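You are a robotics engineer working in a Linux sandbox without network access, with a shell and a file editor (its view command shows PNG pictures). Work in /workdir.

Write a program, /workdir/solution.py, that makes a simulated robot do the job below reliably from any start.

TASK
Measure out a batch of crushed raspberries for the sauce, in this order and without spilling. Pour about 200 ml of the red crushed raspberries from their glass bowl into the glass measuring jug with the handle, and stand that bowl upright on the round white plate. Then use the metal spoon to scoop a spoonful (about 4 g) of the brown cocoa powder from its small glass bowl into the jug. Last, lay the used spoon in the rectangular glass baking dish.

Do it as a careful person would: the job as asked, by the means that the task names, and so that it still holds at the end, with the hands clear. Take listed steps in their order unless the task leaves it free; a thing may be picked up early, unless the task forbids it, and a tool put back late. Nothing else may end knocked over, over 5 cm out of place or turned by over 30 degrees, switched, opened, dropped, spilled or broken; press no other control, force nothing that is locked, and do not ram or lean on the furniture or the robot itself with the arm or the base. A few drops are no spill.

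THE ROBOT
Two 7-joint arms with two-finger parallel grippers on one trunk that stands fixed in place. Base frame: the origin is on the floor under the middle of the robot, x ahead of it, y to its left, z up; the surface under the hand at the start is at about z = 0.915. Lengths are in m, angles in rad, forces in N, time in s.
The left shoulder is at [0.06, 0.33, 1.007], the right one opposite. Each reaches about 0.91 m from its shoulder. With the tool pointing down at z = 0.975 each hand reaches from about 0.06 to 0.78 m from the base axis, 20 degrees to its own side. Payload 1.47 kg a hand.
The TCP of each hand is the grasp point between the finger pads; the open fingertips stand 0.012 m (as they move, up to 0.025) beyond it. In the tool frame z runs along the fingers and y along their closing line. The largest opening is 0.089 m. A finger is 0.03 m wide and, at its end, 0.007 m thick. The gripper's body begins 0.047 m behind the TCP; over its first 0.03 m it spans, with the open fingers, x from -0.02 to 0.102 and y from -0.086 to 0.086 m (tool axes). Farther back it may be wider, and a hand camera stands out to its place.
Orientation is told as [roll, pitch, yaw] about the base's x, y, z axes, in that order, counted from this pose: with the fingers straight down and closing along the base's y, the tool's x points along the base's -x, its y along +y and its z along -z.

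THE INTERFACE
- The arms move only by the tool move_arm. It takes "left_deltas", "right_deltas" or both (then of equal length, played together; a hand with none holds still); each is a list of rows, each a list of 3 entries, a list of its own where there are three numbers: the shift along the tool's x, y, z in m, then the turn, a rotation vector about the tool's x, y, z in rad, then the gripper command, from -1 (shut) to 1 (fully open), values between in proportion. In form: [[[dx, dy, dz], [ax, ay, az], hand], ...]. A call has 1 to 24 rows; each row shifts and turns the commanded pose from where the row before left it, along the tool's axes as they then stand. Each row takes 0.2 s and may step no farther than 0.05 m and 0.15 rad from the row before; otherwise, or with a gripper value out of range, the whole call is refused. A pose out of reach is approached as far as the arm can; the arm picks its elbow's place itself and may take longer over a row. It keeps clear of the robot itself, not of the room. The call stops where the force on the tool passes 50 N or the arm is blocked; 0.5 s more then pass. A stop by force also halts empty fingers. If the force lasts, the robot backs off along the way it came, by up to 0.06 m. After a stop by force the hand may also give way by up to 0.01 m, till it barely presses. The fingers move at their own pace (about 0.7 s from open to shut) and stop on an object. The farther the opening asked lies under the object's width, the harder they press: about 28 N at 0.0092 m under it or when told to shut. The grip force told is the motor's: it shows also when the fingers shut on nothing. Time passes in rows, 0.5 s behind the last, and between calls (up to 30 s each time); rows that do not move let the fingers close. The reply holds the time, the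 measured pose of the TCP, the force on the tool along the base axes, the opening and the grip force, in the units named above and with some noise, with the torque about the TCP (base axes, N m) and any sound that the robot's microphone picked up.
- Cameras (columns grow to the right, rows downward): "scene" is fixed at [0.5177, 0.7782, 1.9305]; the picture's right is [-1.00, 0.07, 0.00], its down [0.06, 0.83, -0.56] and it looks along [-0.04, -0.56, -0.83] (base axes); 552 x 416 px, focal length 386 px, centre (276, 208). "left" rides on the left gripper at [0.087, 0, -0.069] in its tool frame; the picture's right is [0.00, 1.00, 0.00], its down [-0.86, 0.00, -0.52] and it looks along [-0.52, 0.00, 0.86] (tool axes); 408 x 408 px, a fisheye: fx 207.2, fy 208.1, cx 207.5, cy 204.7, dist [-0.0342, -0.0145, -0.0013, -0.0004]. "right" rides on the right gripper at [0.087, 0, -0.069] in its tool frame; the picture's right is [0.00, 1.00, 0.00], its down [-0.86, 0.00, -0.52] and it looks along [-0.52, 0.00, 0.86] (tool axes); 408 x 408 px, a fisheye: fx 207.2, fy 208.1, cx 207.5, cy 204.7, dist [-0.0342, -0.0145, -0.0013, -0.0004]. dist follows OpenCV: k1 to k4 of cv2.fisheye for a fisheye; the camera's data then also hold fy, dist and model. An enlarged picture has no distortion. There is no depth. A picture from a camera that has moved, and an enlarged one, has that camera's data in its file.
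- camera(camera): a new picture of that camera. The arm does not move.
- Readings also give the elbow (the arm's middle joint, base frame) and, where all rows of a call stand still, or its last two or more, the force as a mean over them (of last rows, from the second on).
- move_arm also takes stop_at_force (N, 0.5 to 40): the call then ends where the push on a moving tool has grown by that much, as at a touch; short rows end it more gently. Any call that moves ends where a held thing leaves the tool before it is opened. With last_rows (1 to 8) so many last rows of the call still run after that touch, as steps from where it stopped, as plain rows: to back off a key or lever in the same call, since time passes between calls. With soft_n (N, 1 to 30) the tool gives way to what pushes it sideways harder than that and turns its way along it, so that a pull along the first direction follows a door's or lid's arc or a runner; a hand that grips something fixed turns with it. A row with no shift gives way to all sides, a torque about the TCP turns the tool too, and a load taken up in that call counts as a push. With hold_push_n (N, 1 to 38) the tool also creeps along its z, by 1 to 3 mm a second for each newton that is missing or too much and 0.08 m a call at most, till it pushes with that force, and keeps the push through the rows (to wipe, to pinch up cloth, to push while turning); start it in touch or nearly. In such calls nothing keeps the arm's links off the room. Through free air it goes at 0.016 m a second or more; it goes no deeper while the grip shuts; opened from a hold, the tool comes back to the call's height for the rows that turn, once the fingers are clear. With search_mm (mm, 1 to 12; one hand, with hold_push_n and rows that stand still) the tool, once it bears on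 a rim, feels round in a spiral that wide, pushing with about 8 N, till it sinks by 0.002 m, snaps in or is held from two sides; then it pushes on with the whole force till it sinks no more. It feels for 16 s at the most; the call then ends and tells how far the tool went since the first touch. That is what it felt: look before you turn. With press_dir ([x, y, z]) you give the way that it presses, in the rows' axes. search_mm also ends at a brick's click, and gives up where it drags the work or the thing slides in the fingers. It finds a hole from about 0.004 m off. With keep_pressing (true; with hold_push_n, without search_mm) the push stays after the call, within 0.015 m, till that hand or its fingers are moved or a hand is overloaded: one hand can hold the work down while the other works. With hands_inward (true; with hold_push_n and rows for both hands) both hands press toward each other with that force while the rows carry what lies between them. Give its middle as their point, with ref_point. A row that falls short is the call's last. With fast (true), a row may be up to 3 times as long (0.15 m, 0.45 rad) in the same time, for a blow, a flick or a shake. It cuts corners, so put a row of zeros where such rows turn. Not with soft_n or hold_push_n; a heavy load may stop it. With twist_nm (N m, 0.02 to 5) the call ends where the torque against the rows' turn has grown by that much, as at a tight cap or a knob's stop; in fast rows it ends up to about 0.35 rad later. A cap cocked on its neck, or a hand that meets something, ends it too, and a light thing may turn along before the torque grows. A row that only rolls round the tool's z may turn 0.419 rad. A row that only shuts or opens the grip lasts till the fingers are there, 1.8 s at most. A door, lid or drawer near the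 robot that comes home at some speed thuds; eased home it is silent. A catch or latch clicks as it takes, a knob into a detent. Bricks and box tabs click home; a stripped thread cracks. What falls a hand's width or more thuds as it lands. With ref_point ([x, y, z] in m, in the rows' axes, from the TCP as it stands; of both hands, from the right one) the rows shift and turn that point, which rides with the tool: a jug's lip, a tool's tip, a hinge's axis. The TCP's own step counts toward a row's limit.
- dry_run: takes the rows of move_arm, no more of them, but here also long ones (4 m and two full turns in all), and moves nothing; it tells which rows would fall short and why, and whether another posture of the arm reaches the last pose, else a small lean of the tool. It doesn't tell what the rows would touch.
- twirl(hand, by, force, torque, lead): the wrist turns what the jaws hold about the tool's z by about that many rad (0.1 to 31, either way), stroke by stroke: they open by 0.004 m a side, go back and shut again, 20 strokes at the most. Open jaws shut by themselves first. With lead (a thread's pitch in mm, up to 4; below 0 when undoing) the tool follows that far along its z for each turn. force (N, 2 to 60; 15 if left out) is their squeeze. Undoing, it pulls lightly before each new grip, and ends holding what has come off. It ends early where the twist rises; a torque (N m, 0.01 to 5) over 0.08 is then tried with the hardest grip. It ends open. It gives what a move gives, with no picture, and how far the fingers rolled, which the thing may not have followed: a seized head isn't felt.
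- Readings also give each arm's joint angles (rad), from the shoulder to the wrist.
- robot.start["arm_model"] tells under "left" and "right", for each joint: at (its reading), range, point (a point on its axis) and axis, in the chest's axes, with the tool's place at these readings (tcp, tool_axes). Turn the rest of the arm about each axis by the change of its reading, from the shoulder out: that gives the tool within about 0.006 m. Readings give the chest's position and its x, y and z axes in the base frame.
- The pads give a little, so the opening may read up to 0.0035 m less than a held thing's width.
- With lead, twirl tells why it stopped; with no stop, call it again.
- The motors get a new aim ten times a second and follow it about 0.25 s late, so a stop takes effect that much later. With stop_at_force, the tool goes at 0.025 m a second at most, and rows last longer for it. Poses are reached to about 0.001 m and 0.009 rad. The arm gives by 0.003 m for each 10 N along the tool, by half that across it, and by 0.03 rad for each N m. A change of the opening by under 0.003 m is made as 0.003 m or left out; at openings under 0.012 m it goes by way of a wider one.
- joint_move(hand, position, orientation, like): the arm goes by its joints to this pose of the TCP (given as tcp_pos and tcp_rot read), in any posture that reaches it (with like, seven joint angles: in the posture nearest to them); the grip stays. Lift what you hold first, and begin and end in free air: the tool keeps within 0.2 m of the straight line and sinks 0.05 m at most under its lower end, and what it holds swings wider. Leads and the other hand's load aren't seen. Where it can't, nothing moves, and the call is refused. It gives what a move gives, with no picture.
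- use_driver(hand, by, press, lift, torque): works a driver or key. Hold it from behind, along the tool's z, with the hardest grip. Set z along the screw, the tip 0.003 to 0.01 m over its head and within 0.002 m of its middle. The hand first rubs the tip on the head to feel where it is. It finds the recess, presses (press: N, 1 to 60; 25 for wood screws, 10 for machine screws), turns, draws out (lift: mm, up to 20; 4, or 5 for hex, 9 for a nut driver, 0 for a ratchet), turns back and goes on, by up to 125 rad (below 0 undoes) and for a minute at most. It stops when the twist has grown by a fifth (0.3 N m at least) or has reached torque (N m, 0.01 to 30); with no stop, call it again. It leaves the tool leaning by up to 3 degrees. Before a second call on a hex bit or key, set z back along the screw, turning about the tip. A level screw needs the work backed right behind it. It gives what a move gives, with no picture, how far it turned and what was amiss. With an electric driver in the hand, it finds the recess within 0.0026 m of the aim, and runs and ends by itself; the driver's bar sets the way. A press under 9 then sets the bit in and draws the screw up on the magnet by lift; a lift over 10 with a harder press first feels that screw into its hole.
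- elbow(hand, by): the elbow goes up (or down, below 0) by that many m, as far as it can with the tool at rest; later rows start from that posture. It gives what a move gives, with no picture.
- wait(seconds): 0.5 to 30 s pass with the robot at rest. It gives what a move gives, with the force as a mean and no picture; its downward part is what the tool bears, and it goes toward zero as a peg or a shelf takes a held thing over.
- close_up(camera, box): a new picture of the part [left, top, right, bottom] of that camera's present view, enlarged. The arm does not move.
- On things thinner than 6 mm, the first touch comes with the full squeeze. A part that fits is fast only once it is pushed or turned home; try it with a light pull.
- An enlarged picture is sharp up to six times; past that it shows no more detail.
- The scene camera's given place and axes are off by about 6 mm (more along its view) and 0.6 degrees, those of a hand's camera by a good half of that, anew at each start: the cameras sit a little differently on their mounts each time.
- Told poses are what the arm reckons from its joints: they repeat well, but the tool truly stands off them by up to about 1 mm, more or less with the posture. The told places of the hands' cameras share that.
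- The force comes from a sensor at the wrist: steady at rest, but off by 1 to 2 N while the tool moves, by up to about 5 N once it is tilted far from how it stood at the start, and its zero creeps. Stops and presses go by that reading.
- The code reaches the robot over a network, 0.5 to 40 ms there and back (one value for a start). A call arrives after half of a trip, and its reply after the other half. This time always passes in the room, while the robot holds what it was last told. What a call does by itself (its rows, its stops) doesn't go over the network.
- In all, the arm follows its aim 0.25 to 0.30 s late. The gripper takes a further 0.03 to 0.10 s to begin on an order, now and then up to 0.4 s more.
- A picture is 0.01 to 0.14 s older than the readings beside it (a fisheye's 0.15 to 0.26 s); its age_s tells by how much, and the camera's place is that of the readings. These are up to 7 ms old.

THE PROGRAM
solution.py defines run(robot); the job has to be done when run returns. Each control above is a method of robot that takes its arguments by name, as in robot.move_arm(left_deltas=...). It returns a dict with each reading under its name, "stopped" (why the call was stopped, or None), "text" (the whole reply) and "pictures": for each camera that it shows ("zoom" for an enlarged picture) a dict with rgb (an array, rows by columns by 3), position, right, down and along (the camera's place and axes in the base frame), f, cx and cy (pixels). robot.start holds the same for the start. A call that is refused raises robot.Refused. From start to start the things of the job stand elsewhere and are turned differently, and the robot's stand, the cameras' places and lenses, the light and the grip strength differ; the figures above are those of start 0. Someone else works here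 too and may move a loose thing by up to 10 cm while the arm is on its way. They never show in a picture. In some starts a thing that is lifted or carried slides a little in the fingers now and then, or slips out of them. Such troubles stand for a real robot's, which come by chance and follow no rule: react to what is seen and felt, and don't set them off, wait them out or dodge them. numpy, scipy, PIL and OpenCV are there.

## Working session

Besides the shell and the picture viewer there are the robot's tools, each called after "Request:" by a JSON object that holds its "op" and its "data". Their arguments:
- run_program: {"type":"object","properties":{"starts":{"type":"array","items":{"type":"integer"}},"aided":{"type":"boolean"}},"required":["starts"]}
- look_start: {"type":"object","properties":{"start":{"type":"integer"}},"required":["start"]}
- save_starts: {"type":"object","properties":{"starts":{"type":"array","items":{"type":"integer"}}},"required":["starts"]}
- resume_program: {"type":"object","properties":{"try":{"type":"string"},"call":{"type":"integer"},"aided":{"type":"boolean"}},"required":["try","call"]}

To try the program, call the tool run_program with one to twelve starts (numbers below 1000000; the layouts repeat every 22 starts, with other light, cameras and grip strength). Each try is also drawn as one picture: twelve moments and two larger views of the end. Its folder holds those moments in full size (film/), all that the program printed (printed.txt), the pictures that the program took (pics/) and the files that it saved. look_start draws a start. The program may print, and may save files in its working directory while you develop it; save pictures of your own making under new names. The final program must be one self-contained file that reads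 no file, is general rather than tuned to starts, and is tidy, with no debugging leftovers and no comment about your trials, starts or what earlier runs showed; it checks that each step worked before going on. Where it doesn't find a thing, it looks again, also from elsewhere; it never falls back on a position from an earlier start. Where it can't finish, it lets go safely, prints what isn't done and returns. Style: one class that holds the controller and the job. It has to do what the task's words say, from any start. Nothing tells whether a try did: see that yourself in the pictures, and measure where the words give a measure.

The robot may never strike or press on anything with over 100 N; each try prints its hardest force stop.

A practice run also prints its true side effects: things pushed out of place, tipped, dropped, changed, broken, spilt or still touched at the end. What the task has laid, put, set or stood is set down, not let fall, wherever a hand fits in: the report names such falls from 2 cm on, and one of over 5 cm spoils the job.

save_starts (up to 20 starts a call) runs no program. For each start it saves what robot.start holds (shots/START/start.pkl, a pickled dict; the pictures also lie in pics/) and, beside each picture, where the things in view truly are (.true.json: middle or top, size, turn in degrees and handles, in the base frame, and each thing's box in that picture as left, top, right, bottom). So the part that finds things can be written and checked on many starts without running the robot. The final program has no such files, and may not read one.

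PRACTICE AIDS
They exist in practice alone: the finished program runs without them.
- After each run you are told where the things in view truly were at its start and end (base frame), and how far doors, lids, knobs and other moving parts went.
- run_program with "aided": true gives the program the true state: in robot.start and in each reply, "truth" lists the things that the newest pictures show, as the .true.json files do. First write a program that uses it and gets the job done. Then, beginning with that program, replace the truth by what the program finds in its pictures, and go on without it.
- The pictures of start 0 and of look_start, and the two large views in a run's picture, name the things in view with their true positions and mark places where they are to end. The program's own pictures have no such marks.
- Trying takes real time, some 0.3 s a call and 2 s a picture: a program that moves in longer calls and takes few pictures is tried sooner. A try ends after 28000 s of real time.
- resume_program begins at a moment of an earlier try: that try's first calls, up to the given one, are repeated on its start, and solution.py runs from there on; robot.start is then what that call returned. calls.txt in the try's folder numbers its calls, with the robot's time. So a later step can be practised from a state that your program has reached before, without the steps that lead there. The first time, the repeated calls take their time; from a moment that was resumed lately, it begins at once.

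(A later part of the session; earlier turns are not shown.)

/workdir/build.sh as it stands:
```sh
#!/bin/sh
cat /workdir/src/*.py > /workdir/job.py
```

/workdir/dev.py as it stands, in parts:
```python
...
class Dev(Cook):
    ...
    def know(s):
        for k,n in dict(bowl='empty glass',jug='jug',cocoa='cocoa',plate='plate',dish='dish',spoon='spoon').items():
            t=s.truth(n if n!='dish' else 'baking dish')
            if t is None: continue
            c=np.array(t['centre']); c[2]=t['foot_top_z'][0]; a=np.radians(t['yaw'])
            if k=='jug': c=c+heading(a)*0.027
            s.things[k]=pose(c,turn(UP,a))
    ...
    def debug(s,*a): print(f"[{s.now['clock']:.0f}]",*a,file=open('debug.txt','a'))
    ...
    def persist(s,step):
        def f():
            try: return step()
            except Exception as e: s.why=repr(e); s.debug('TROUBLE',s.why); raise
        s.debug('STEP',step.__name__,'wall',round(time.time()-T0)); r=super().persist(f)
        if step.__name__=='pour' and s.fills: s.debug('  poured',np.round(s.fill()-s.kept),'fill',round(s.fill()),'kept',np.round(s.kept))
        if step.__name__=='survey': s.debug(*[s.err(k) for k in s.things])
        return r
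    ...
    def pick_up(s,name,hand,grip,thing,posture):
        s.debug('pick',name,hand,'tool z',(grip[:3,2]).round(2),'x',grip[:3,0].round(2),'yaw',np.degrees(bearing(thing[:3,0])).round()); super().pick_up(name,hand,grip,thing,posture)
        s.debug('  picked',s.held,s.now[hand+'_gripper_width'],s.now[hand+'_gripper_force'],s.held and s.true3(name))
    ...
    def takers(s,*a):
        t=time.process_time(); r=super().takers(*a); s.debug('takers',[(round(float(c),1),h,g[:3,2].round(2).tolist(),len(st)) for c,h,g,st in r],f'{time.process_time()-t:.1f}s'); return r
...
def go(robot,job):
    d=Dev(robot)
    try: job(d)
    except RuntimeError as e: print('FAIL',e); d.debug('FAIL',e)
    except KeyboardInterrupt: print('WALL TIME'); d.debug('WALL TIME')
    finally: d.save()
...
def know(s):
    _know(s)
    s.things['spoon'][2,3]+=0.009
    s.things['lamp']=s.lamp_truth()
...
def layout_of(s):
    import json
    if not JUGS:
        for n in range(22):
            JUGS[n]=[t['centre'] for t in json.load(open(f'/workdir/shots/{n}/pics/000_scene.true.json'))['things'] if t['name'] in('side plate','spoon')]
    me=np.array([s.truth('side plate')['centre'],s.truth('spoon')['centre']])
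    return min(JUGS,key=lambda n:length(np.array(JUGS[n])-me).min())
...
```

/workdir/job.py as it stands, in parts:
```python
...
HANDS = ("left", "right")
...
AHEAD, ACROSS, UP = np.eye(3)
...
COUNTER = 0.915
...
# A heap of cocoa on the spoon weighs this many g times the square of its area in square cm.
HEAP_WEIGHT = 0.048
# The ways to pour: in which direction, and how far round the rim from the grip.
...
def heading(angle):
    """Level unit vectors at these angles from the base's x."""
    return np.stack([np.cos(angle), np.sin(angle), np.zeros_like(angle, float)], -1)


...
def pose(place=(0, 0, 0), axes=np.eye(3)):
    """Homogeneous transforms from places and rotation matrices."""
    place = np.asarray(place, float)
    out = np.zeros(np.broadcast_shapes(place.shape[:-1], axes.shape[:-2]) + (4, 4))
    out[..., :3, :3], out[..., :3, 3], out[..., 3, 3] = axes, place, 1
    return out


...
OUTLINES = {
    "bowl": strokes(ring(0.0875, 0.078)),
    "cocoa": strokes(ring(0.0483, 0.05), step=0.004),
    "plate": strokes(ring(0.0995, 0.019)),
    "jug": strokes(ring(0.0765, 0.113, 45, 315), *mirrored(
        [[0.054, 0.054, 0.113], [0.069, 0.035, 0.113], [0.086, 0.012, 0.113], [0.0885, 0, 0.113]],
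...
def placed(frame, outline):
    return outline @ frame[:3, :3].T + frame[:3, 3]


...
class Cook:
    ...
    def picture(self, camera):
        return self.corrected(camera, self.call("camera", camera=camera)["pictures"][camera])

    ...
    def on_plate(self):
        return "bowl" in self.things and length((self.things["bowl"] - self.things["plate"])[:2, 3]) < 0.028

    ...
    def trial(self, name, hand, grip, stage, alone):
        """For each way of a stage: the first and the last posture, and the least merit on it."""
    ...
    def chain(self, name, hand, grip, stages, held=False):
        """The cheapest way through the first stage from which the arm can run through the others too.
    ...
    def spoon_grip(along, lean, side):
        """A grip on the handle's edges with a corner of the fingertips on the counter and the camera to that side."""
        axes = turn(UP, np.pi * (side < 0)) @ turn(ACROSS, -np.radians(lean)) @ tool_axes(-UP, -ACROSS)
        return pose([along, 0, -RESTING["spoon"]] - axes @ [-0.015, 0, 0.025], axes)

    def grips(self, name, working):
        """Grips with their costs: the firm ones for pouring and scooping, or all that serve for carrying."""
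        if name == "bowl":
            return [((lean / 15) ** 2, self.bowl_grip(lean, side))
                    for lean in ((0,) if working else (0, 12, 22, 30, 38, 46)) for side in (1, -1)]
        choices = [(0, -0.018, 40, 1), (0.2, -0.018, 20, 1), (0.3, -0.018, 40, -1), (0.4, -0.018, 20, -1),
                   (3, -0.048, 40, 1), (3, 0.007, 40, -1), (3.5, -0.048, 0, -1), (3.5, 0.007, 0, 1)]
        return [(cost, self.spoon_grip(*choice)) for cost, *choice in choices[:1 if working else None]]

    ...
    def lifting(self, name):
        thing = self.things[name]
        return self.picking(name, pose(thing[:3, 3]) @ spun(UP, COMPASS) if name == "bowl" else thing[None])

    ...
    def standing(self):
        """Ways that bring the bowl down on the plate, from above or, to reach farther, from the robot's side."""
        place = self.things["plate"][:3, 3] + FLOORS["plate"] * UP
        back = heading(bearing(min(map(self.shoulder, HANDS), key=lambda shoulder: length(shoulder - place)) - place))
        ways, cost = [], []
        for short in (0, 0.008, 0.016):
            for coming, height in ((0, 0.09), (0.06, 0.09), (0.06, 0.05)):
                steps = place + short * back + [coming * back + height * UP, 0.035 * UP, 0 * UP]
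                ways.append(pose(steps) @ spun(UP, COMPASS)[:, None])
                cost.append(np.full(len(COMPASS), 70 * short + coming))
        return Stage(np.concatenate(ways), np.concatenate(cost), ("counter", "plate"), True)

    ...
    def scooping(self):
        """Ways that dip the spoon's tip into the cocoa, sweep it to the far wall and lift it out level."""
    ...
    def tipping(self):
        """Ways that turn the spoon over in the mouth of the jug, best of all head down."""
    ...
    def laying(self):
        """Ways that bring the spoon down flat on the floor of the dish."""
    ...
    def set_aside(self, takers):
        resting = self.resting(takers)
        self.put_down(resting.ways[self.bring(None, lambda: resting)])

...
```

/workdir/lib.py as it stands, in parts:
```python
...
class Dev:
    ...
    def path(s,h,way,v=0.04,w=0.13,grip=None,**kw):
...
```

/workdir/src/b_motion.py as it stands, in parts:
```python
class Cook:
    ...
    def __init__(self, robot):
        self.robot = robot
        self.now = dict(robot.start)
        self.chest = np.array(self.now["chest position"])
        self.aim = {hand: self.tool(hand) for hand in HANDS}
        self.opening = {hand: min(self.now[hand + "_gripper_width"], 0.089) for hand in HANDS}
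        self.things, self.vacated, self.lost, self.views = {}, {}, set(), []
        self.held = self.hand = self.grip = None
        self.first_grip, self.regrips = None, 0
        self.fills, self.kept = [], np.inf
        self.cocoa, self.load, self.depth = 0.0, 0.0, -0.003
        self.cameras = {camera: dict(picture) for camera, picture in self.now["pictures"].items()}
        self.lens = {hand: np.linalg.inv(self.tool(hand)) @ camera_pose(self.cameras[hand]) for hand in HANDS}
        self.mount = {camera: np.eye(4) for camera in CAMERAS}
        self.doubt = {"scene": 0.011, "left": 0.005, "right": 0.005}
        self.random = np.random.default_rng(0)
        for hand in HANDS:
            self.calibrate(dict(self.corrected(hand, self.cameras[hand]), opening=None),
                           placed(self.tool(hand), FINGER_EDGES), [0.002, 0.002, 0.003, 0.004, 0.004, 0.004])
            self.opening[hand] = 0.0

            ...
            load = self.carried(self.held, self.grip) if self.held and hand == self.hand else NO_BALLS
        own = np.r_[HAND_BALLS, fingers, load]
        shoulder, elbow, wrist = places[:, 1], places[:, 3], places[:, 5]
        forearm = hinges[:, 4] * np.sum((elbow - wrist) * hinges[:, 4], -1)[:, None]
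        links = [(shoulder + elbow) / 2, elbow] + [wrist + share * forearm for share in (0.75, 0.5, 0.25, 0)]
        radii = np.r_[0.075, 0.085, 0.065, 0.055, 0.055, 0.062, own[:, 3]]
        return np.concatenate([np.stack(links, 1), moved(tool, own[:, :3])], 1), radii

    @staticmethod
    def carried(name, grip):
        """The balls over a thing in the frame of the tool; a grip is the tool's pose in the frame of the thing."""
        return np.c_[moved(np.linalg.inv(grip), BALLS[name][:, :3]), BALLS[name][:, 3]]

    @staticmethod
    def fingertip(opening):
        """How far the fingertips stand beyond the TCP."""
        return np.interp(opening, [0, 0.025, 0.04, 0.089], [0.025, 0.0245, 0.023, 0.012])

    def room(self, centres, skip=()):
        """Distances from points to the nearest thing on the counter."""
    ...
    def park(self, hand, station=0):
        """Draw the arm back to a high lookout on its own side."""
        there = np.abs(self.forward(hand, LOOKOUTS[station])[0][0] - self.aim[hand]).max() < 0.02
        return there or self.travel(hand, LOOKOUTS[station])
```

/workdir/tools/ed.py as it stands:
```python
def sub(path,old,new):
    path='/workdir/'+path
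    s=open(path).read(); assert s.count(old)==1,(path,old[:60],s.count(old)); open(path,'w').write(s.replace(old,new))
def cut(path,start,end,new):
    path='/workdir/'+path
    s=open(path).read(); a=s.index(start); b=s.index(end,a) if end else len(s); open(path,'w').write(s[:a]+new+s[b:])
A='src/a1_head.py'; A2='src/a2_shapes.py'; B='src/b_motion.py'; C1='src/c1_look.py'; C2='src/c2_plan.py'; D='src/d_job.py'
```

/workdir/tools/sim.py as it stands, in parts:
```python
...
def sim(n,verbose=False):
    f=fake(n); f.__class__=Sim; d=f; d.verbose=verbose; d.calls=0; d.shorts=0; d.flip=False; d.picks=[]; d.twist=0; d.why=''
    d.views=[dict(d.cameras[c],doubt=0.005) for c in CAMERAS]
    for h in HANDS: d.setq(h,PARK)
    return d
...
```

Request:
{"op": "run_program", "data": {"starts": [354,357,360,361,364,366,370,371,372,376,382,386], "aided": true}}

```text
start 354: the program ran to its end; ended at 99 s after 59 calls; force stops 0; side effects: dessert spoon is still touched; something was spilt; picture: runs/038_start354/film.png
truly, at the start (base frame, m): empty glass bowl middle [0.308, 0.099, 0.955], turned 15.0 degrees; glass measuring jug middle [0.38, -0.127, 0.972], turned 90.0 degrees; side plate middle [0.746, 0.011, 0.925], turned 175.0 degrees; spoon middle [0.492, -0.349, 0.924], turned 58.0 degrees; small bowl of cocoa middle [0.532, -0.118, 0.94], turned -100.0 degrees; glass baking dish middle [0.561, 0.39, 0.941], turned 174.0 degrees
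truly, at the end (base frame, m): empty glass bowl middle [0.308, 0.099, 0.955], turned 15.0 degrees; glass measuring jug middle [0.38, -0.127, 0.972], turned 90.0 degrees; side plate middle [0.746, 0.011, 0.925], turned 175.0 degrees; spoon middle [0.502, -0.172, 1.058], turned 60.0 degrees; small bowl of cocoa middle [0.532, -0.118, 0.94], turned -99.0 degrees; glass baking dish middle [0.561, 0.39, 0.941], turned 174.0 degrees; dish cloth middle [0.723, -0.238, 0.918], its own corners [[0.834, -0.352, 0.92], [0.839, -0.135, 0.918], [0.619, -0.128, 0.918], [0.614, -0.346, 0.918]], 100% lying open; rechargeable work lamp middle [0.675, -0.464, 1.146], turned 90.0 degrees; work lamp button middle [0.745, -0.485, 0.935], slid to -0.0 (shut 0.0, open 0.002)
truly, parts that move: work lamp button slides from 0 (shut) to 2 (open) mm: -0 at the start, -0 to -0 on the way, -0 at the end
None 3.5480163

start 357: the program ran to its end; ended at 127 s after 61 calls; force stops 0; side effects: spilled 4 ml or g; dessert spoon is still touched; something was spilt; picture: runs/038_start357/film.png
truly, at the start (base frame, m): empty glass bowl middle [0.45, 0.019, 0.955], turned 7.0 degrees; glass measuring jug middle [0.534, -0.229, 0.972], turned -10.0 degrees; side plate middle [0.856, -0.019, 0.925], turned 54.0 degrees; spoon middle [0.441, -0.442, 0.924], turned -125.0 degrees; small bowl of cocoa middle [0.647, -0.392, 0.94], turned 10.0 degrees; glass baking dish middle [0.54, 0.294, 0.941], turned -2.0 degrees
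truly, at the end (base frame, m): empty glass bowl middle [0.45, 0.019, 0.955], turned 7.0 degrees; glass measuring jug middle [0.534, -0.229, 0.972], turned -10.0 degrees; side plate middle [0.856, -0.019, 0.925], turned 54.0 degrees; spoon middle [0.586, -0.404, 1.058], turned 15.0 degrees; small bowl of cocoa middle [0.647, -0.392, 0.94], turned 10.0 degrees; glass baking dish middle [0.54, 0.294, 0.941], turned -2.0 degrees; rechargeable work lamp middle [0.775, -0.563, 1.146], turned 90.0 degrees; bowl drawer middle [0.544, -0.355, 0.778], slid to 0.0 (shut 0.0, open 0.39); dish cloth middle [0.823, -0.338, 0.918], its own corners [[0.934, -0.452, 0.92], [0.939, -0.234, 0.918], [0.719, -0.228, 0.918], [0.714, -0.446, 0.918]], 100% lying open; work lamp button middle [0.845, -0.585, 0.935], slid to -0.0 (shut 0.0, open 0.002)
truly, parts that move: bowl drawer slides from 0 (shut) to 390 (open) mm: 0 at the start, 0 to 0 on the way, 0 at the end; work lamp button slides from 0 (shut) to 2 (open) mm: -0 at the start, -0 to -0 on the way, -0 at the end
None 5.0997387000000005

start 360: the program ran to its end; ended at 88 s after 54 calls; force stops 0; side effects: dessert spoon is still touched; something was spilt; picture: runs/038_start360/film.png
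truly, at the start (base frame, m): empty glass bowl middle [0.55, 0.05, 0.955], turned 90.0 degrees; glass measuring jug middle [0.463, -0.261, 0.972], turned -120.0 degrees; side plate middle [0.806, 0.001, 0.925], turned 91.0 degrees; spoon middle [0.628, -0.439, 0.924], turned -89.0 degrees; small bowl of cocoa middle [0.685, -0.254, 0.94], turned -82.0 degrees; glass baking dish middle [0.491, 0.365, 0.941], turned 88.0 degrees
truly, at the end (base frame, m): empty glass bowl middle [0.55, 0.05, 0.955], turned 90.0 degrees; glass measuring jug middle [0.463, -0.261, 0.972], turned -120.0 degrees; side plate middle [0.806, 0.001, 0.925], turned 91.0 degrees; spoon middle [0.667, -0.193, 1.056], turned -76.0 degrees; small bowl of cocoa middle [0.685, -0.254, 0.94], turned -82.0 degrees; glass baking dish middle [0.491, 0.365, 0.941], turned 88.0 degrees; dish cloth middle [0.873, -0.288, 0.918], its own corners [[0.984, -0.402, 0.92], [0.989, -0.184, 0.918], [0.769, -0.178, 0.918], [0.764, -0.396, 0.918]], 100% lying open; bowl drawer middle [0.594, -0.305, 0.778], slid to 0.0 (shut 0.0, open 0.39); rechargeable work lamp middle [0.825, -0.513, 1.146], turned 90.0 degrees
truly, parts that move: bowl drawer slides from 0 (shut) to 390 (open) mm: 0 at the start, 0 to 0 on the way, 0 at the end; work lamp button slides from 0 (shut) to 2 (open) mm: -0 at the start, -0 to -0 on the way, -0 at the end
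None 3.6498432000000007

start 361: the program ran to its end; ended at 67 s after 37 calls; force stops 0; side effects: spilled 4 ml or g; dessert spoon is still touched; something was spilt; picture: runs/038_start361/film.png
truly, at the start (base frame, m): empty glass bowl middle [0.55, 0.05, 0.955], turned 90.0 degrees; glass measuring jug middle [0.509, -0.163, 0.972], turned -15.0 degrees; side plate middle [0.841, 0.04, 0.925], turned 71.0 degrees; spoon middle [0.576, -0.549, 0.924], turned 26.0 degrees; small bowl of cocoa middle [0.7, -0.18, 0.94], turned -180.0 degrees; glass baking dish middle [0.6, 0.3, 0.941], turned -180.0 degrees
truly, at the end (base frame, m): empty glass bowl middle [0.55, 0.05, 0.955], turned 90.0 degrees; glass measuring jug middle [0.509, -0.163, 0.972], turned -15.0 degrees; side plate middle [0.841, 0.04, 0.925], turned 71.0 degrees; spoon middle [0.683, -0.239, 1.056], turned 76.0 degrees; small bowl of cocoa middle [0.7, -0.18, 0.94], turned 180.0 degrees; glass baking dish middle [0.6, 0.3, 0.941], turned -180.0 degrees; dish cloth middle [0.873, -0.288, 0.918], its own corners [[0.984, -0.402, 0.92], [0.989, -0.184, 0.918], [0.769, -0.178, 0.918], [0.764, -0.396, 0.918]], 100% lying open; rechargeable work lamp middle [0.825, -0.513, 1.146], turned 90.0 degrees; bowl drawer middle [0.594, -0.305, 0.778], slid to 0.0 (shut 0.0, open 0.39); work lamp button middle [0.895, -0.535, 0.935], slid to -0.0 (shut 0.0, open 0.002)
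truly, parts that move: bowl drawer slides from 0 (shut) to 390 (open) mm: 0 at the start, 0 to 0 on the way, 0 at the end; work lamp button slides from 0 (shut) to 2 (open) mm: -0 at the start, -0 to -0 on the way, -0 at the end
None 4.6405467

start 364: the program ran to its end; ended at 64 s after 37 calls; force stops 0; side effects: spilled 4 ml or g; dessert spoon is still touched; something was spilt; picture: runs/038_start364/film.png
truly, at the start (base frame, m): empty glass bowl middle [0.452, 0.086, 0.955], turned 138.0 degrees; glass measuring jug middle [0.417, -0.159, 0.972], turned 6.0 degrees; side plate middle [0.755, 0.05, 0.925], turned -109.0 degrees; spoon middle [0.552, -0.463, 0.924], turned 75.0 degrees; small bowl of cocoa middle [0.605, -0.216, 0.94], turned 95.0 degrees; glass baking dish middle [0.55, 0.402, 0.941], turned 0.0 degrees
truly, at the end (base frame, m): empty glass bowl middle [0.452, 0.086, 0.955], turned 138.0 degrees; glass measuring jug middle [0.417, -0.159, 0.972], turned 6.0 degrees; side plate middle [0.755, 0.05, 0.925], turned -109.0 degrees; spoon middle [0.589, -0.276, 1.057], turned 76.0 degrees; small bowl of cocoa middle [0.605, -0.216, 0.94], turned 95.0 degrees; glass baking dish middle [0.55, 0.402, 0.941], turned 0.0 degrees; rechargeable work lamp middle [0.775, -0.463, 1.146], turned 90.0 degrees; dish cloth middle [0.823, -0.238, 0.918], its own corners [[0.934, -0.352, 0.92], [0.939, -0.134, 0.918], [0.719, -0.128, 0.918], [0.714, -0.346, 0.918]], 100% lying open; bowl drawer middle [0.544, -0.255, 0.778], slid to 0.0 (shut 0.0, open 0.39); work lamp button middle [0.845, -0.485, 0.935], slid to -0.0 (shut 0.0, open 0.002)
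truly, parts that move: bowl drawer slides from 0 (shut) to 390 (open) mm: 0 at the start, 0 to 0 on the way, 0 at the end; work lamp button slides from 0 (shut) to 2 (open) mm: -0 at the start, -0 to -0 on the way, -0 at the end
None 4.297867500000001

start 366: the program ran to its end; ended at 67 s after 47 calls; force stops 0; side effects: spilled 3 ml or g; dessert spoon is still touched; something was spilt; picture: runs/038_start366/film.png
truly, at the start (base frame, m): empty glass bowl middle [0.55, 0.1, 0.955], turned 90.0 degrees; glass measuring jug middle [0.53, -0.127, 0.972], turned 90.0 degrees; side plate middle [0.873, 0.065, 0.925], turned 106.0 degrees; spoon middle [0.466, -0.412, 0.924], turned 85.0 degrees; small bowl of cocoa middle [0.671, -0.116, 0.94], turned 87.0 degrees; glass baking dish middle [0.603, 0.37, 0.941], turned -7.0 degrees
truly, at the end (base frame, m): empty glass bowl middle [0.55, 0.1, 0.955], turned 90.0 degrees; glass measuring jug middle [0.53, -0.127, 0.972], turned 90.0 degrees; side plate middle [0.873, 0.065, 0.925], turned 106.0 degrees; spoon middle [0.652, -0.174, 1.056], turned 75.0 degrees; small bowl of cocoa middle [0.671, -0.116, 0.94], turned 87.0 degrees; glass baking dish middle [0.603, 0.37, 0.941], turned -7.0 degrees; dish cloth middle [0.873, -0.238, 0.918], its own corners [[0.984, -0.352, 0.92], [0.989, -0.135, 0.918], [0.769, -0.128, 0.918], [0.764, -0.346, 0.918]], 100% lying open; bowl drawer middle [0.594, -0.255, 0.778], slid to 0.0 (shut 0.0, open 0.39); rechargeable work lamp middle [0.825, -0.464, 1.146], turned 90.0 degrees; work lamp button middle [0.895, -0.485, 0.935], slid to -0.0 (shut 0.0, open 0.002)
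truly, parts that move: bowl drawer slides from 0 (shut) to 390 (open) mm: 0 at the start, 0 to 0 on the way, 0 at the end; work lamp button slides from 0 (shut) to 2 (open) mm: -0 at the start, -0 to -0 on the way, -0 at the end
None 3.670801200000001

start 370: the program ran to its end; ended at 160 s after 92 calls; force stops 0; side effects: dessert spoon is still touched; something was spilt; picture: runs/038_start370/film.png
truly, at the start (base frame, m): empty glass bowl middle [0.418, 0.084, 0.955], turned 106.0 degrees; glass measuring jug middle [0.437, -0.146, 0.972], turned 3.0 degrees; side plate middle [0.85, 0.092, 0.925], turned 18.0 degrees; spoon middle [0.517, -0.422, 0.924], turned -78.0 degrees; small bowl of cocoa middle [0.636, -0.165, 0.94], turned 84.0 degrees; glass baking dish middle [0.453, 0.462, 0.941], turned 106.0 degrees
truly, at the end (base frame, m): empty glass bowl middle [0.418, 0.084, 0.955], turned 106.0 degrees; glass measuring jug middle [0.437, -0.146, 0.972], turned 3.0 degrees; side plate middle [0.85, 0.092, 0.925], turned 18.0 degrees; spoon middle [0.617, -0.226, 1.058], turned 75.0 degrees; small bowl of cocoa middle [0.635, -0.167, 0.94], turned 84.0 degrees; glass baking dish middle [0.453, 0.462, 0.941], turned 106.0 degrees; dish cloth middle [0.823, -0.238, 0.918], its own corners [[0.934, -0.352, 0.92], [0.939, -0.135, 0.918], [0.719, -0.128, 0.918], [0.714, -0.346, 0.918]], 100% lying open; rechargeable work lamp middle [0.775, -0.464, 1.146], turned 90.0 degrees; work lamp button middle [0.845, -0.485, 0.935], slid to -0.0 (shut 0.0, open 0.002)
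truly, parts that move: bowl drawer slides from 0 (shut) to 390 (open) mm: 0 at the start, 0 to 0 on the way, 0 at the end; work lamp button slides from 0 (shut) to 2 (open) mm: -0 at the start, -0 to -0 on the way, -0 at the end
None 3.2551307999999994

start 371: the program ran to its end; ended at 65 s after 37 calls; force stops 0; side effects: spilled 3 ml or g; dessert spoon is still touched; something was spilt; picture: runs/038_start371/film.png
truly, at the start (base frame, m): empty glass bowl middle [0.61, 0.074, 0.955], turned 7.0 degrees; glass measuring jug middle [0.497, -0.134, 0.972], turned -9.0 degrees; side plate middle [0.897, 0.005, 0.925], turned 165.0 degrees; spoon middle [0.597, -0.384, 0.924], turned 22.0 degrees; small bowl of cocoa middle [0.7, -0.13, 0.94], turned 180.0 degrees; glass baking dish middle [0.618, 0.348, 0.941], turned -8.0 degrees
truly, at the end (base frame, m): empty glass bowl middle [0.61, 0.074, 0.955], turned 7.0 degrees; glass measuring jug middle [0.497, -0.134, 0.972], turned -9.0 degrees; side plate middle [0.897, 0.005, 0.925], turned 165.0 degrees; spoon middle [0.682, -0.189, 1.059], turned 75.0 degrees; small bowl of cocoa middle [0.7, -0.13, 0.94], turned 180.0 degrees; glass baking dish middle [0.618, 0.348, 0.941], turned -8.0 degrees; dish cloth middle [0.873, -0.238, 0.918], its own corners [[0.984, -0.352, 0.92], [0.989, -0.135, 0.918], [0.769, -0.128, 0.918], [0.764, -0.346, 0.918]], 100% lying open; rechargeable work lamp middle [0.825, -0.464, 1.146], turned 90.0 degrees; bowl drawer middle [0.594, -0.255, 0.778], slid to 0.0 (shut 0.0, open 0.39); work lamp button middle [0.895, -0.485, 0.935], slid to -0.0 (shut 0.0, open 0.002)
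truly, parts that move: bowl drawer slides from 0 (shut) to 390 (open) mm: 0 at the start, 0 to 0 on the way, 0 at the end; work lamp button slides from 0 (shut) to 2 (open) mm: -0 at the start, -0 to -0 on the way, -0 at the end
None 4.302410699999999

start 372: the program ran to its end; ended at 109 s after 62 calls; force stops 0; side effects: dessert spoon is still touched; something was spilt; picture: runs/038_start372/film.png
truly, at the start (base frame, m): empty glass bowl middle [0.55, 0.05, 0.955], turned 90.0 degrees; glass measuring jug middle [0.459, -0.178, 0.972], turned 87.0 degrees; side plate middle [0.774, -0.011, 0.925], turned 174.0 degrees; spoon middle [0.644, -0.384, 0.924], turned -89.0 degrees; small bowl of cocoa middle [0.692, -0.194, 0.94], turned -2.0 degrees; glass baking dish middle [0.633, 0.328, 0.941], turned -172.0 degrees
truly, at the end (base frame, m): empty glass bowl middle [0.55, 0.05, 0.955], turned 90.0 degrees; glass measuring jug middle [0.459, -0.178, 0.972], turned 87.0 degrees; side plate middle [0.774, -0.011, 0.925], turned 174.0 degrees; spoon middle [0.662, -0.136, 1.056], turned -61.0 degrees; small bowl of cocoa middle [0.688, -0.191, 0.94], turned -9.0 degrees; glass baking dish middle [0.633, 0.328, 0.941], turned -172.0 degrees; dish cloth middle [0.873, -0.288, 0.918], its own corners [[0.984, -0.402, 0.92], [0.989, -0.185, 0.918], [0.769, -0.178, 0.918], [0.764, -0.396, 0.918]], 100% lying open; bowl drawer middle [0.594, -0.305, 0.778], slid to 0.0 (shut 0.0, open 0.39); rechargeable work lamp middle [0.825, -0.514, 1.146], turned 90.0 degrees
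truly, parts that move: bowl drawer slides from 0 (shut) to 390 (open) mm: 0 at the start, 0 to 0 on the way, 0 at the end; work lamp button slides from 0 (shut) to 2 (open) mm: -0 at the start, -0 to -0 on the way, -0 at the end; baking drawer slides from 0 (shut) to 390 (open) mm: 0 at the start, 0 to 0 on the way, 0 at the end
None 2.9824227000000003

start 376: the program ran to its end; ended at 62 s after 37 calls; force stops 0; side effects: spilled 4 ml or g; dessert spoon is still touched; something was spilt; picture: runs/038_start376/film.png
truly, at the start (base frame, m): empty glass bowl middle [0.308, 0.099, 0.955], turned 15.0 degrees; glass measuring jug middle [0.38, -0.127, 0.972], turned 90.0 degrees; side plate middle [0.746, 0.011, 0.925], turned 175.0 degrees; spoon middle [0.492, -0.349, 0.924], turned 58.0 degrees; small bowl of cocoa middle [0.532, -0.118, 0.94], turned -100.0 degrees; glass baking dish middle [0.561, 0.39, 0.941], turned 174.0 degrees
truly, at the end (base frame, m): empty glass bowl middle [0.308, 0.099, 0.955], turned 15.0 degrees; glass measuring jug middle [0.38, -0.127, 0.972], turned 90.0 degrees; side plate middle [0.746, 0.011, 0.925], turned 175.0 degrees; spoon middle [0.515, -0.178, 1.056], turned 76.0 degrees; small bowl of cocoa middle [0.532, -0.118, 0.94], turned -101.0 degrees; glass baking dish middle [0.561, 0.39, 0.941], turned 174.0 degrees; dish cloth middle [0.723, -0.238, 0.918], its own corners [[0.834, -0.352, 0.92], [0.839, -0.135, 0.918], [0.619, -0.128, 0.918], [0.614, -0.346, 0.918]], 100% lying open; rechargeable work lamp middle [0.675, -0.464, 1.146], turned 90.0 degrees; work lamp button middle [0.745, -0.485, 0.935], slid to -0.0 (shut 0.0, open 0.002)
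truly, parts that move: work lamp button slides from 0 (shut) to 2 (open) mm: -0 at the start, -0 to -0 on the way, -0 at the end
None 3.7276875

start 382: the program ran to its end; ended at 71 s after 38 calls; force stops 0; side effects: spilled 4 ml or g; dessert spoon is still touched; something was spilt; picture: runs/038_start382/film.png
truly, at the start (base frame, m): empty glass bowl middle [0.55, 0.05, 0.955], turned 90.0 degrees; glass measuring jug middle [0.463, -0.261, 0.972], turned -120.0 degrees; side plate middle [0.806, 0.001, 0.925], turned 91.0 degrees; spoon middle [0.628, -0.439, 0.924], turned -89.0 degrees; small bowl of cocoa middle [0.685, -0.254, 0.94], turned -82.0 degrees; glass baking dish middle [0.491, 0.365, 0.941], turned 88.0 degrees
truly, at the end (base frame, m): empty glass bowl middle [0.55, 0.05, 0.955], turned 90.0 degrees; glass measuring jug middle [0.463, -0.261, 0.972], turned -120.0 degrees; side plate middle [0.806, 0.001, 0.925], turned 91.0 degrees; spoon middle [0.653, -0.201, 1.057], turned -60.0 degrees; small bowl of cocoa middle [0.685, -0.254, 0.94], turned -82.0 degrees; glass baking dish middle [0.491, 0.365, 0.941], turned 88.0 degrees; dish cloth middle [0.873, -0.288, 0.918], its own corners [[0.984, -0.402, 0.92], [0.989, -0.184, 0.918], [0.769, -0.178, 0.918], [0.764, -0.396, 0.918]], 100% lying open; bowl drawer middle [0.594, -0.305, 0.778], slid to 0.0 (shut 0.0, open 0.39); rechargeable work lamp middle [0.825, -0.513, 1.146], turned 90.0 degrees
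truly, parts that move: bowl drawer slides from 0 (shut) to 390 (open) mm: 0 at the start, 0 to 0 on the way, 0 at the end; work lamp button slides from 0 (shut) to 2 (open) mm: -0 at the start, -0 to -0 on the way, -0 at the end
None 4.642906800000001

start 386: the program ran to its end; ended at 64 s after 37 calls; force stops 0; side effects: spilled 3 ml or g; dessert spoon is still touched; something was spilt; picture: runs/038_start386/film.png
truly, at the start (base frame, m): empty glass bowl middle [0.452, 0.086, 0.955], turned 138.0 degrees; glass measuring jug middle [0.417, -0.159, 0.972], turned 6.0 degrees; side plate middle [0.755, 0.05, 0.925], turned -109.0 degrees; spoon middle [0.552, -0.463, 0.924], turned 75.0 degrees; small bowl of cocoa middle [0.605, -0.216, 0.94], turned 95.0 degrees; glass baking dish middle [0.55, 0.402, 0.941], turned 0.0 degrees
truly, at the end (base frame, m): empty glass bowl middle [0.452, 0.086, 0.955], turned 138.0 degrees; glass measuring jug middle [0.417, -0.159, 0.972], turned 6.0 degrees; side plate middle [0.755, 0.05, 0.925], turned -109.0 degrees; spoon middle [0.588, -0.276, 1.056], turned 75.0 degrees; small bowl of cocoa middle [0.605, -0.216, 0.94], turned 95.0 degrees; glass baking dish middle [0.55, 0.402, 0.941], turned 0.0 degrees; rechargeable work lamp middle [0.775, -0.463, 1.146], turned 90.0 degrees; dish cloth middle [0.823, -0.238, 0.918], its own corners [[0.934, -0.352, 0.92], [0.939, -0.134, 0.918], [0.719, -0.128, 0.918], [0.714, -0.346, 0.918]], 100% lying open; bowl drawer middle [0.544, -0.255, 0.778], slid to 0.0 (shut 0.0, open 0.39); work lamp button middle [0.845, -0.485, 0.935], slid to -0.0 (shut 0.0, open 0.002)
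truly, parts that move: bowl drawer slides from 0 (shut) to 390 (open) mm: 0 at the start, 0 to 0 on the way, 0 at the end; work lamp button slides from 0 (shut) to 2 (open) mm: -0 at the start, -0 to -0 on the way, -0 at the end
None 3.3647403000000002
```

```bash
cd /workdir; for f in runs/038_*/debug.txt; do echo -n "$(echo $f | cut -c6-17) "; grep -h "spoonful" $f | awk '{printf "%s@%s ", $3, $5*1000}'; grep -c TROUBLE $f; done; grep -h TROUBLE runs/038_*/debug.txt;  grep -v "\[\]  shorts 0" view/mc1.txt view/mc2.txt; wc -l view/mc?.txt
```

```text
038_start354 5.5@-3 2.12@-5.4 3.55@-2.4 0
038_start357 6.97@-3 6.68@-7.7 5.15@-11 5.28@-11 5.1@-11 0
038_start360 4.95@-3 3.65@-4.5 0
038_start361 4.64@-3 0
038_start364 4.3@-3 0
038_start366 3.67@-3 0
038_start370 1.37@-3 3.26@1.2 1
038_start371 4.3@-3 0
038_start372 2.77@-3 5.61@-1 2.98@-3.6 0
038_start376 3.73@-3 0
038_start382 4.64@-3 0
038_start386 3.36@-3 0
[50] TROUBLE RuntimeError('the spoon slipped out of the fingers')
view/mc1.txt:6 jug [ 0.058 -0.073] [ 0.59 -0.22] bR bR [('add_cocoa', 'the place for the spoon is out of reach')] RuntimeError('the place for the spoon is out of reach') shorts 0 cpu 5
view/mc1.txt:14 jug [-0.009 -0.068] [ 0.52 -0.17] bR bL [('add_cocoa', 'the place for the spoon is out of reach')] RuntimeError('the place for the spoon is out of reach') shorts 0 cpu 6
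view/mc1.txt:14 cocoa [0.046 0.038] [ 0.72 -0.08] bR bL [('add_cocoa', 'the place for the spoon is out of reach')] RuntimeError('the place for the spoon is out of reach') shorts 0 cpu 6
view/mc2.txt:6 plate [ 0.047 -0.054] [ 0.93 -0.06] bR [('stand_bowl', 'the place for the bowl is out of reach')] RuntimeError('the place for the bowl is out of reach') shorts 0 cpu 5
view/mc2.txt:9 plate [0.091 0.011] [0.93 0.05] bR [('stand_bowl', 'the place for the bowl is out of reach')] RuntimeError('the place for the bowl is out of reach') shorts 0 cpu 5
view/mc2.txt:11 plate [0.041 0.034] [0.95 0.01] bR [('stand_bowl', 'the place for the bowl is out of reach')] RuntimeError('the place for the bowl is out of reach') shorts 0 cpu 5
view/mc2.txt:16 plate [ 0.036 -0.069] [0.95 0.08] bL [('stand_bowl', 'the place for the bowl is out of reach')] RuntimeError('the place for the bowl is out of reach') shorts 0 cpu 5
view/mc2.txt:19 plate [0.073 0.066] [0.97 0.07] bR [('stand_bowl', 'the place for the bowl is out of reach')] RuntimeError('the place for the bowl is out of reach') shorts 0 cpu 4
  63 view/mc1.txt
  63 view/mc2.txt
 126 total
```

```bash
cd /workdir/tools; python3 - <<'E'
from ed import *
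sub(B,'0.0, 0.0, -0.003','0.0, 0.0, -0.002')
sub(A,'HEAP_WEIGHT = 0.048','HEAP_WEIGHT = 0.041')
sub(C2,'for short in (0, 0.008, 0.016):','for short in (0, 0.008, 0.016, 0.026, 0.036):')
sub(C2,'70 * short + coming','70 * short + 1500 * max(short - 0.016, 0) + coming')
sub(C1,'[:2, 3]) < 0.028','[:2, 3]) < 0.045')
E
cd ..; ./build.sh; cd tools; cat > t76.py <<'E'
from sim import *
rng=np.random.default_rng(5)
def overlap(d,name):
    T=d.things[name]; out=placed(T,OUTLINES[name]).reshape(-1,3)*[1,1,0]+(COUNTER+0.01)*UP
    return d.room(out,(name,'spoon','bowl')).min()<0.0
grips=[(-0.018,40,1),(-0.018,20,1),(-0.048,40,1),(-0.033,30,1),(-0.018,55,1)]
tot=[]
for n in range(21):
  for name in ('jug','cocoa'):
   for rep in range(5):
    for k in range(50):
        d=sim(n); sh=heading(rng.uniform(0,6.3))*rng.uniform(0.05,0.1); d.things[name]=pose(sh)@d.things[name]
        if not overlap(d,name): break
    else: continue
    d.things['bowl']=pose(d.things['plate'][:3,3]+0.006*UP)
    sc=d.scooping()
    def m(g): return max(d.trial('spoon',h,d.spoon_grip(*g),sc,True)[2].max() for h in HANDS)
    r=m(grips[0]); tot.append(r)
    if r<0.008: print(n,name,sh[:2].round(3),[round(m(g),3) for g in grips],flush=True)
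print(len(tot))
E
time python3 t76.py
```

```text
5 cocoa [0.058 0.018] [np.float64(0.007), np.float64(-0.033), np.float64(0.01), np.float64(-0.001), np.float64(0.026)]
5 cocoa [ 0.023 -0.094] [np.float64(-0.016), np.float64(-0.078), np.float64(-0.004), np.float64(-0.047), np.float64(0.052)]
6 cocoa [0.036 0.093] [np.float64(-1.0), np.float64(-1.0), np.float64(-1.0), np.float64(-1.0), np.float64(0.035)]
6 cocoa [-0.02   0.069] [np.float64(-0.01), np.float64(-1.0), np.float64(-0.007), np.float64(-0.026), np.float64(0.047)]
6 cocoa [-0.004  0.052] [np.float64(0.002), np.float64(-1.0), np.float64(-0.01), np.float64(-1.0), np.float64(0.041)]
9 cocoa [0.057 0.009] [np.float64(-0.005), np.float64(-1.0), np.float64(-0.012), np.float64(-1.0), np.float64(0.035)]
9 cocoa [0.053 0.046] [np.float64(-1.0), np.float64(-1.0), np.float64(-0.012), np.float64(-1.0), np.float64(0.013)]
9 cocoa [0.088 0.04 ] [np.float64(-1.0), np.float64(-1.0), np.float64(-1.0), np.float64(-1.0), np.float64(0.009)]
11 jug [ 0.016 -0.072] [np.float64(0.001), np.float64(-0.004), np.float64(0.014), np.float64(0.006), np.float64(0.005)]
11 jug [ 0.03  -0.063] [np.float64(-0.001), np.float64(-0.006), np.float64(0.001), np.float64(0.005), np.float64(-0.002)]
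11 cocoa [0.098 0.001] [np.float64(-1.0), np.float64(-1.0), np.float64(-1.0), np.float64(-1.0), np.float64(0.033)]
14 jug [ 0.027 -0.094] [np.float64(0.007), np.float64(-0.011), np.float64(0.028), np.float64(0.011), np.float64(0.036)]
14 cocoa [0.02  0.081] [np.float64(-0.012), np.float64(-1.0), np.float64(-0.011), np.float64(-1.0), np.float64(0.06)]
19 jug [ 0.024 -0.048] [np.float64(-0.01), np.float64(-1.0), np.float64(-0.001), np.float64(-0.012), np.float64(0.01)]
19 cocoa [0.003 0.086] [np.float64(-0.012), np.float64(-1.0), np.float64(-0.01), np.float64(-1.0), np.float64(0.06)]
19 cocoa [-0.021  0.056] [np.float64(-0.011), np.float64(-1.0), np.float64(-0.003), np.float64(-0.022), np.float64(0.06)]
210
real	0m33.721s
user	0m32.520s
sys	0m1.450s
```

```bash
cd /workdir/tools; python3 - <<'E'
from ed import *
cut(C2,'        choices = [(0, -0.018','    @staticmethod\n    def approach','''        choices = [(0, -0.018, 40, 1), (7, -0.018, 55, 1)] if working else [
            (0, -0.018, 40, 1), (0.2, -0.018, 20, 1), (0.3, -0.018, 40, -1), (0.4, -0.018, 20, -1),
            (3, -0.048, 40, 1), (3, 0.007, 40, -1), (3.5, -0.048, 0, -1), (3.5, 0.007, 0, 1)]
        return [(cost, self.spoon_grip(*choice)) for cost, *choice in choices]

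''')
E
cd ..; ./build.sh; cat > solution.py <<'E'
import sys; sys.path.insert(0,'/workdir')
from dev import *
def run(robot): go(robot,job)
def job(d):
    n=layout_of(d)
    d.know()
    for h in HANDS: d.park(h,1); d.views.append(d.picture(h))
    for h in HANDS: d.park(h)
    d.know(); d.doubt['scene']=0.004
    d.look_round=lambda: None
    mover={6:(-0.048,40,1),11:(0.007,40,-1),13:(-0.048,0,-1),17:(0.007,0,1),19:(-0.048,0,-1),14:(0.007,40,-1),9:(-0.048,40,1),5:(0.007,0,1)}[n]
    d.debug('mover',mover)
    g=d.spoon_grip(*mover); lifting=d.lifting('spoon')
    for h in HANDS[::-1]:
        plan=d.chain('spoon',h,g,[lifting])
        if plan: break
    old=d.grips
    d.grips=lambda name,working: [(0,d.spoon_grip(-0.018,55,1))] if working else old(name,working)
    if plan:
        print('mover',d.persist(lambda: d.held or d.pick_up('spoon',h,g,d.things['spoon'],plan[2])))
        d.set_aside(d.takers('spoon',[d.scooping(),d.tipping()],[d.laying()]))
    print(d.persist(d.scoop),d.load)
E
cd tools; export OMP_NUM_THREADS=1; python3 sim.py 0 1 3 6 11 19 | cut -c1-200
```

```text
0 bL sR sL tip0 []  calls 80 clock 144 shorts 0 twist 1.2 cpu 12
1 bL sR sR tip0 []  calls 77 clock 141 shorts 0 twist 0.9 cpu 7
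3 bL sR sR tip0 sL []  calls 100 clock 166 shorts 0 twist 1.1 cpu 14
6 bR bR sR sR tip0 []  calls 100 clock 180 shorts 0 twist 1.0 cpu 10
11 bR bR sR sR tip0 []  calls 102 clock 186 shorts 0 twist 1.1 cpu 10
19 bR bL sR tip0 []  calls 82 clock 146 shorts 0 twist 1.2 cpu 8
```

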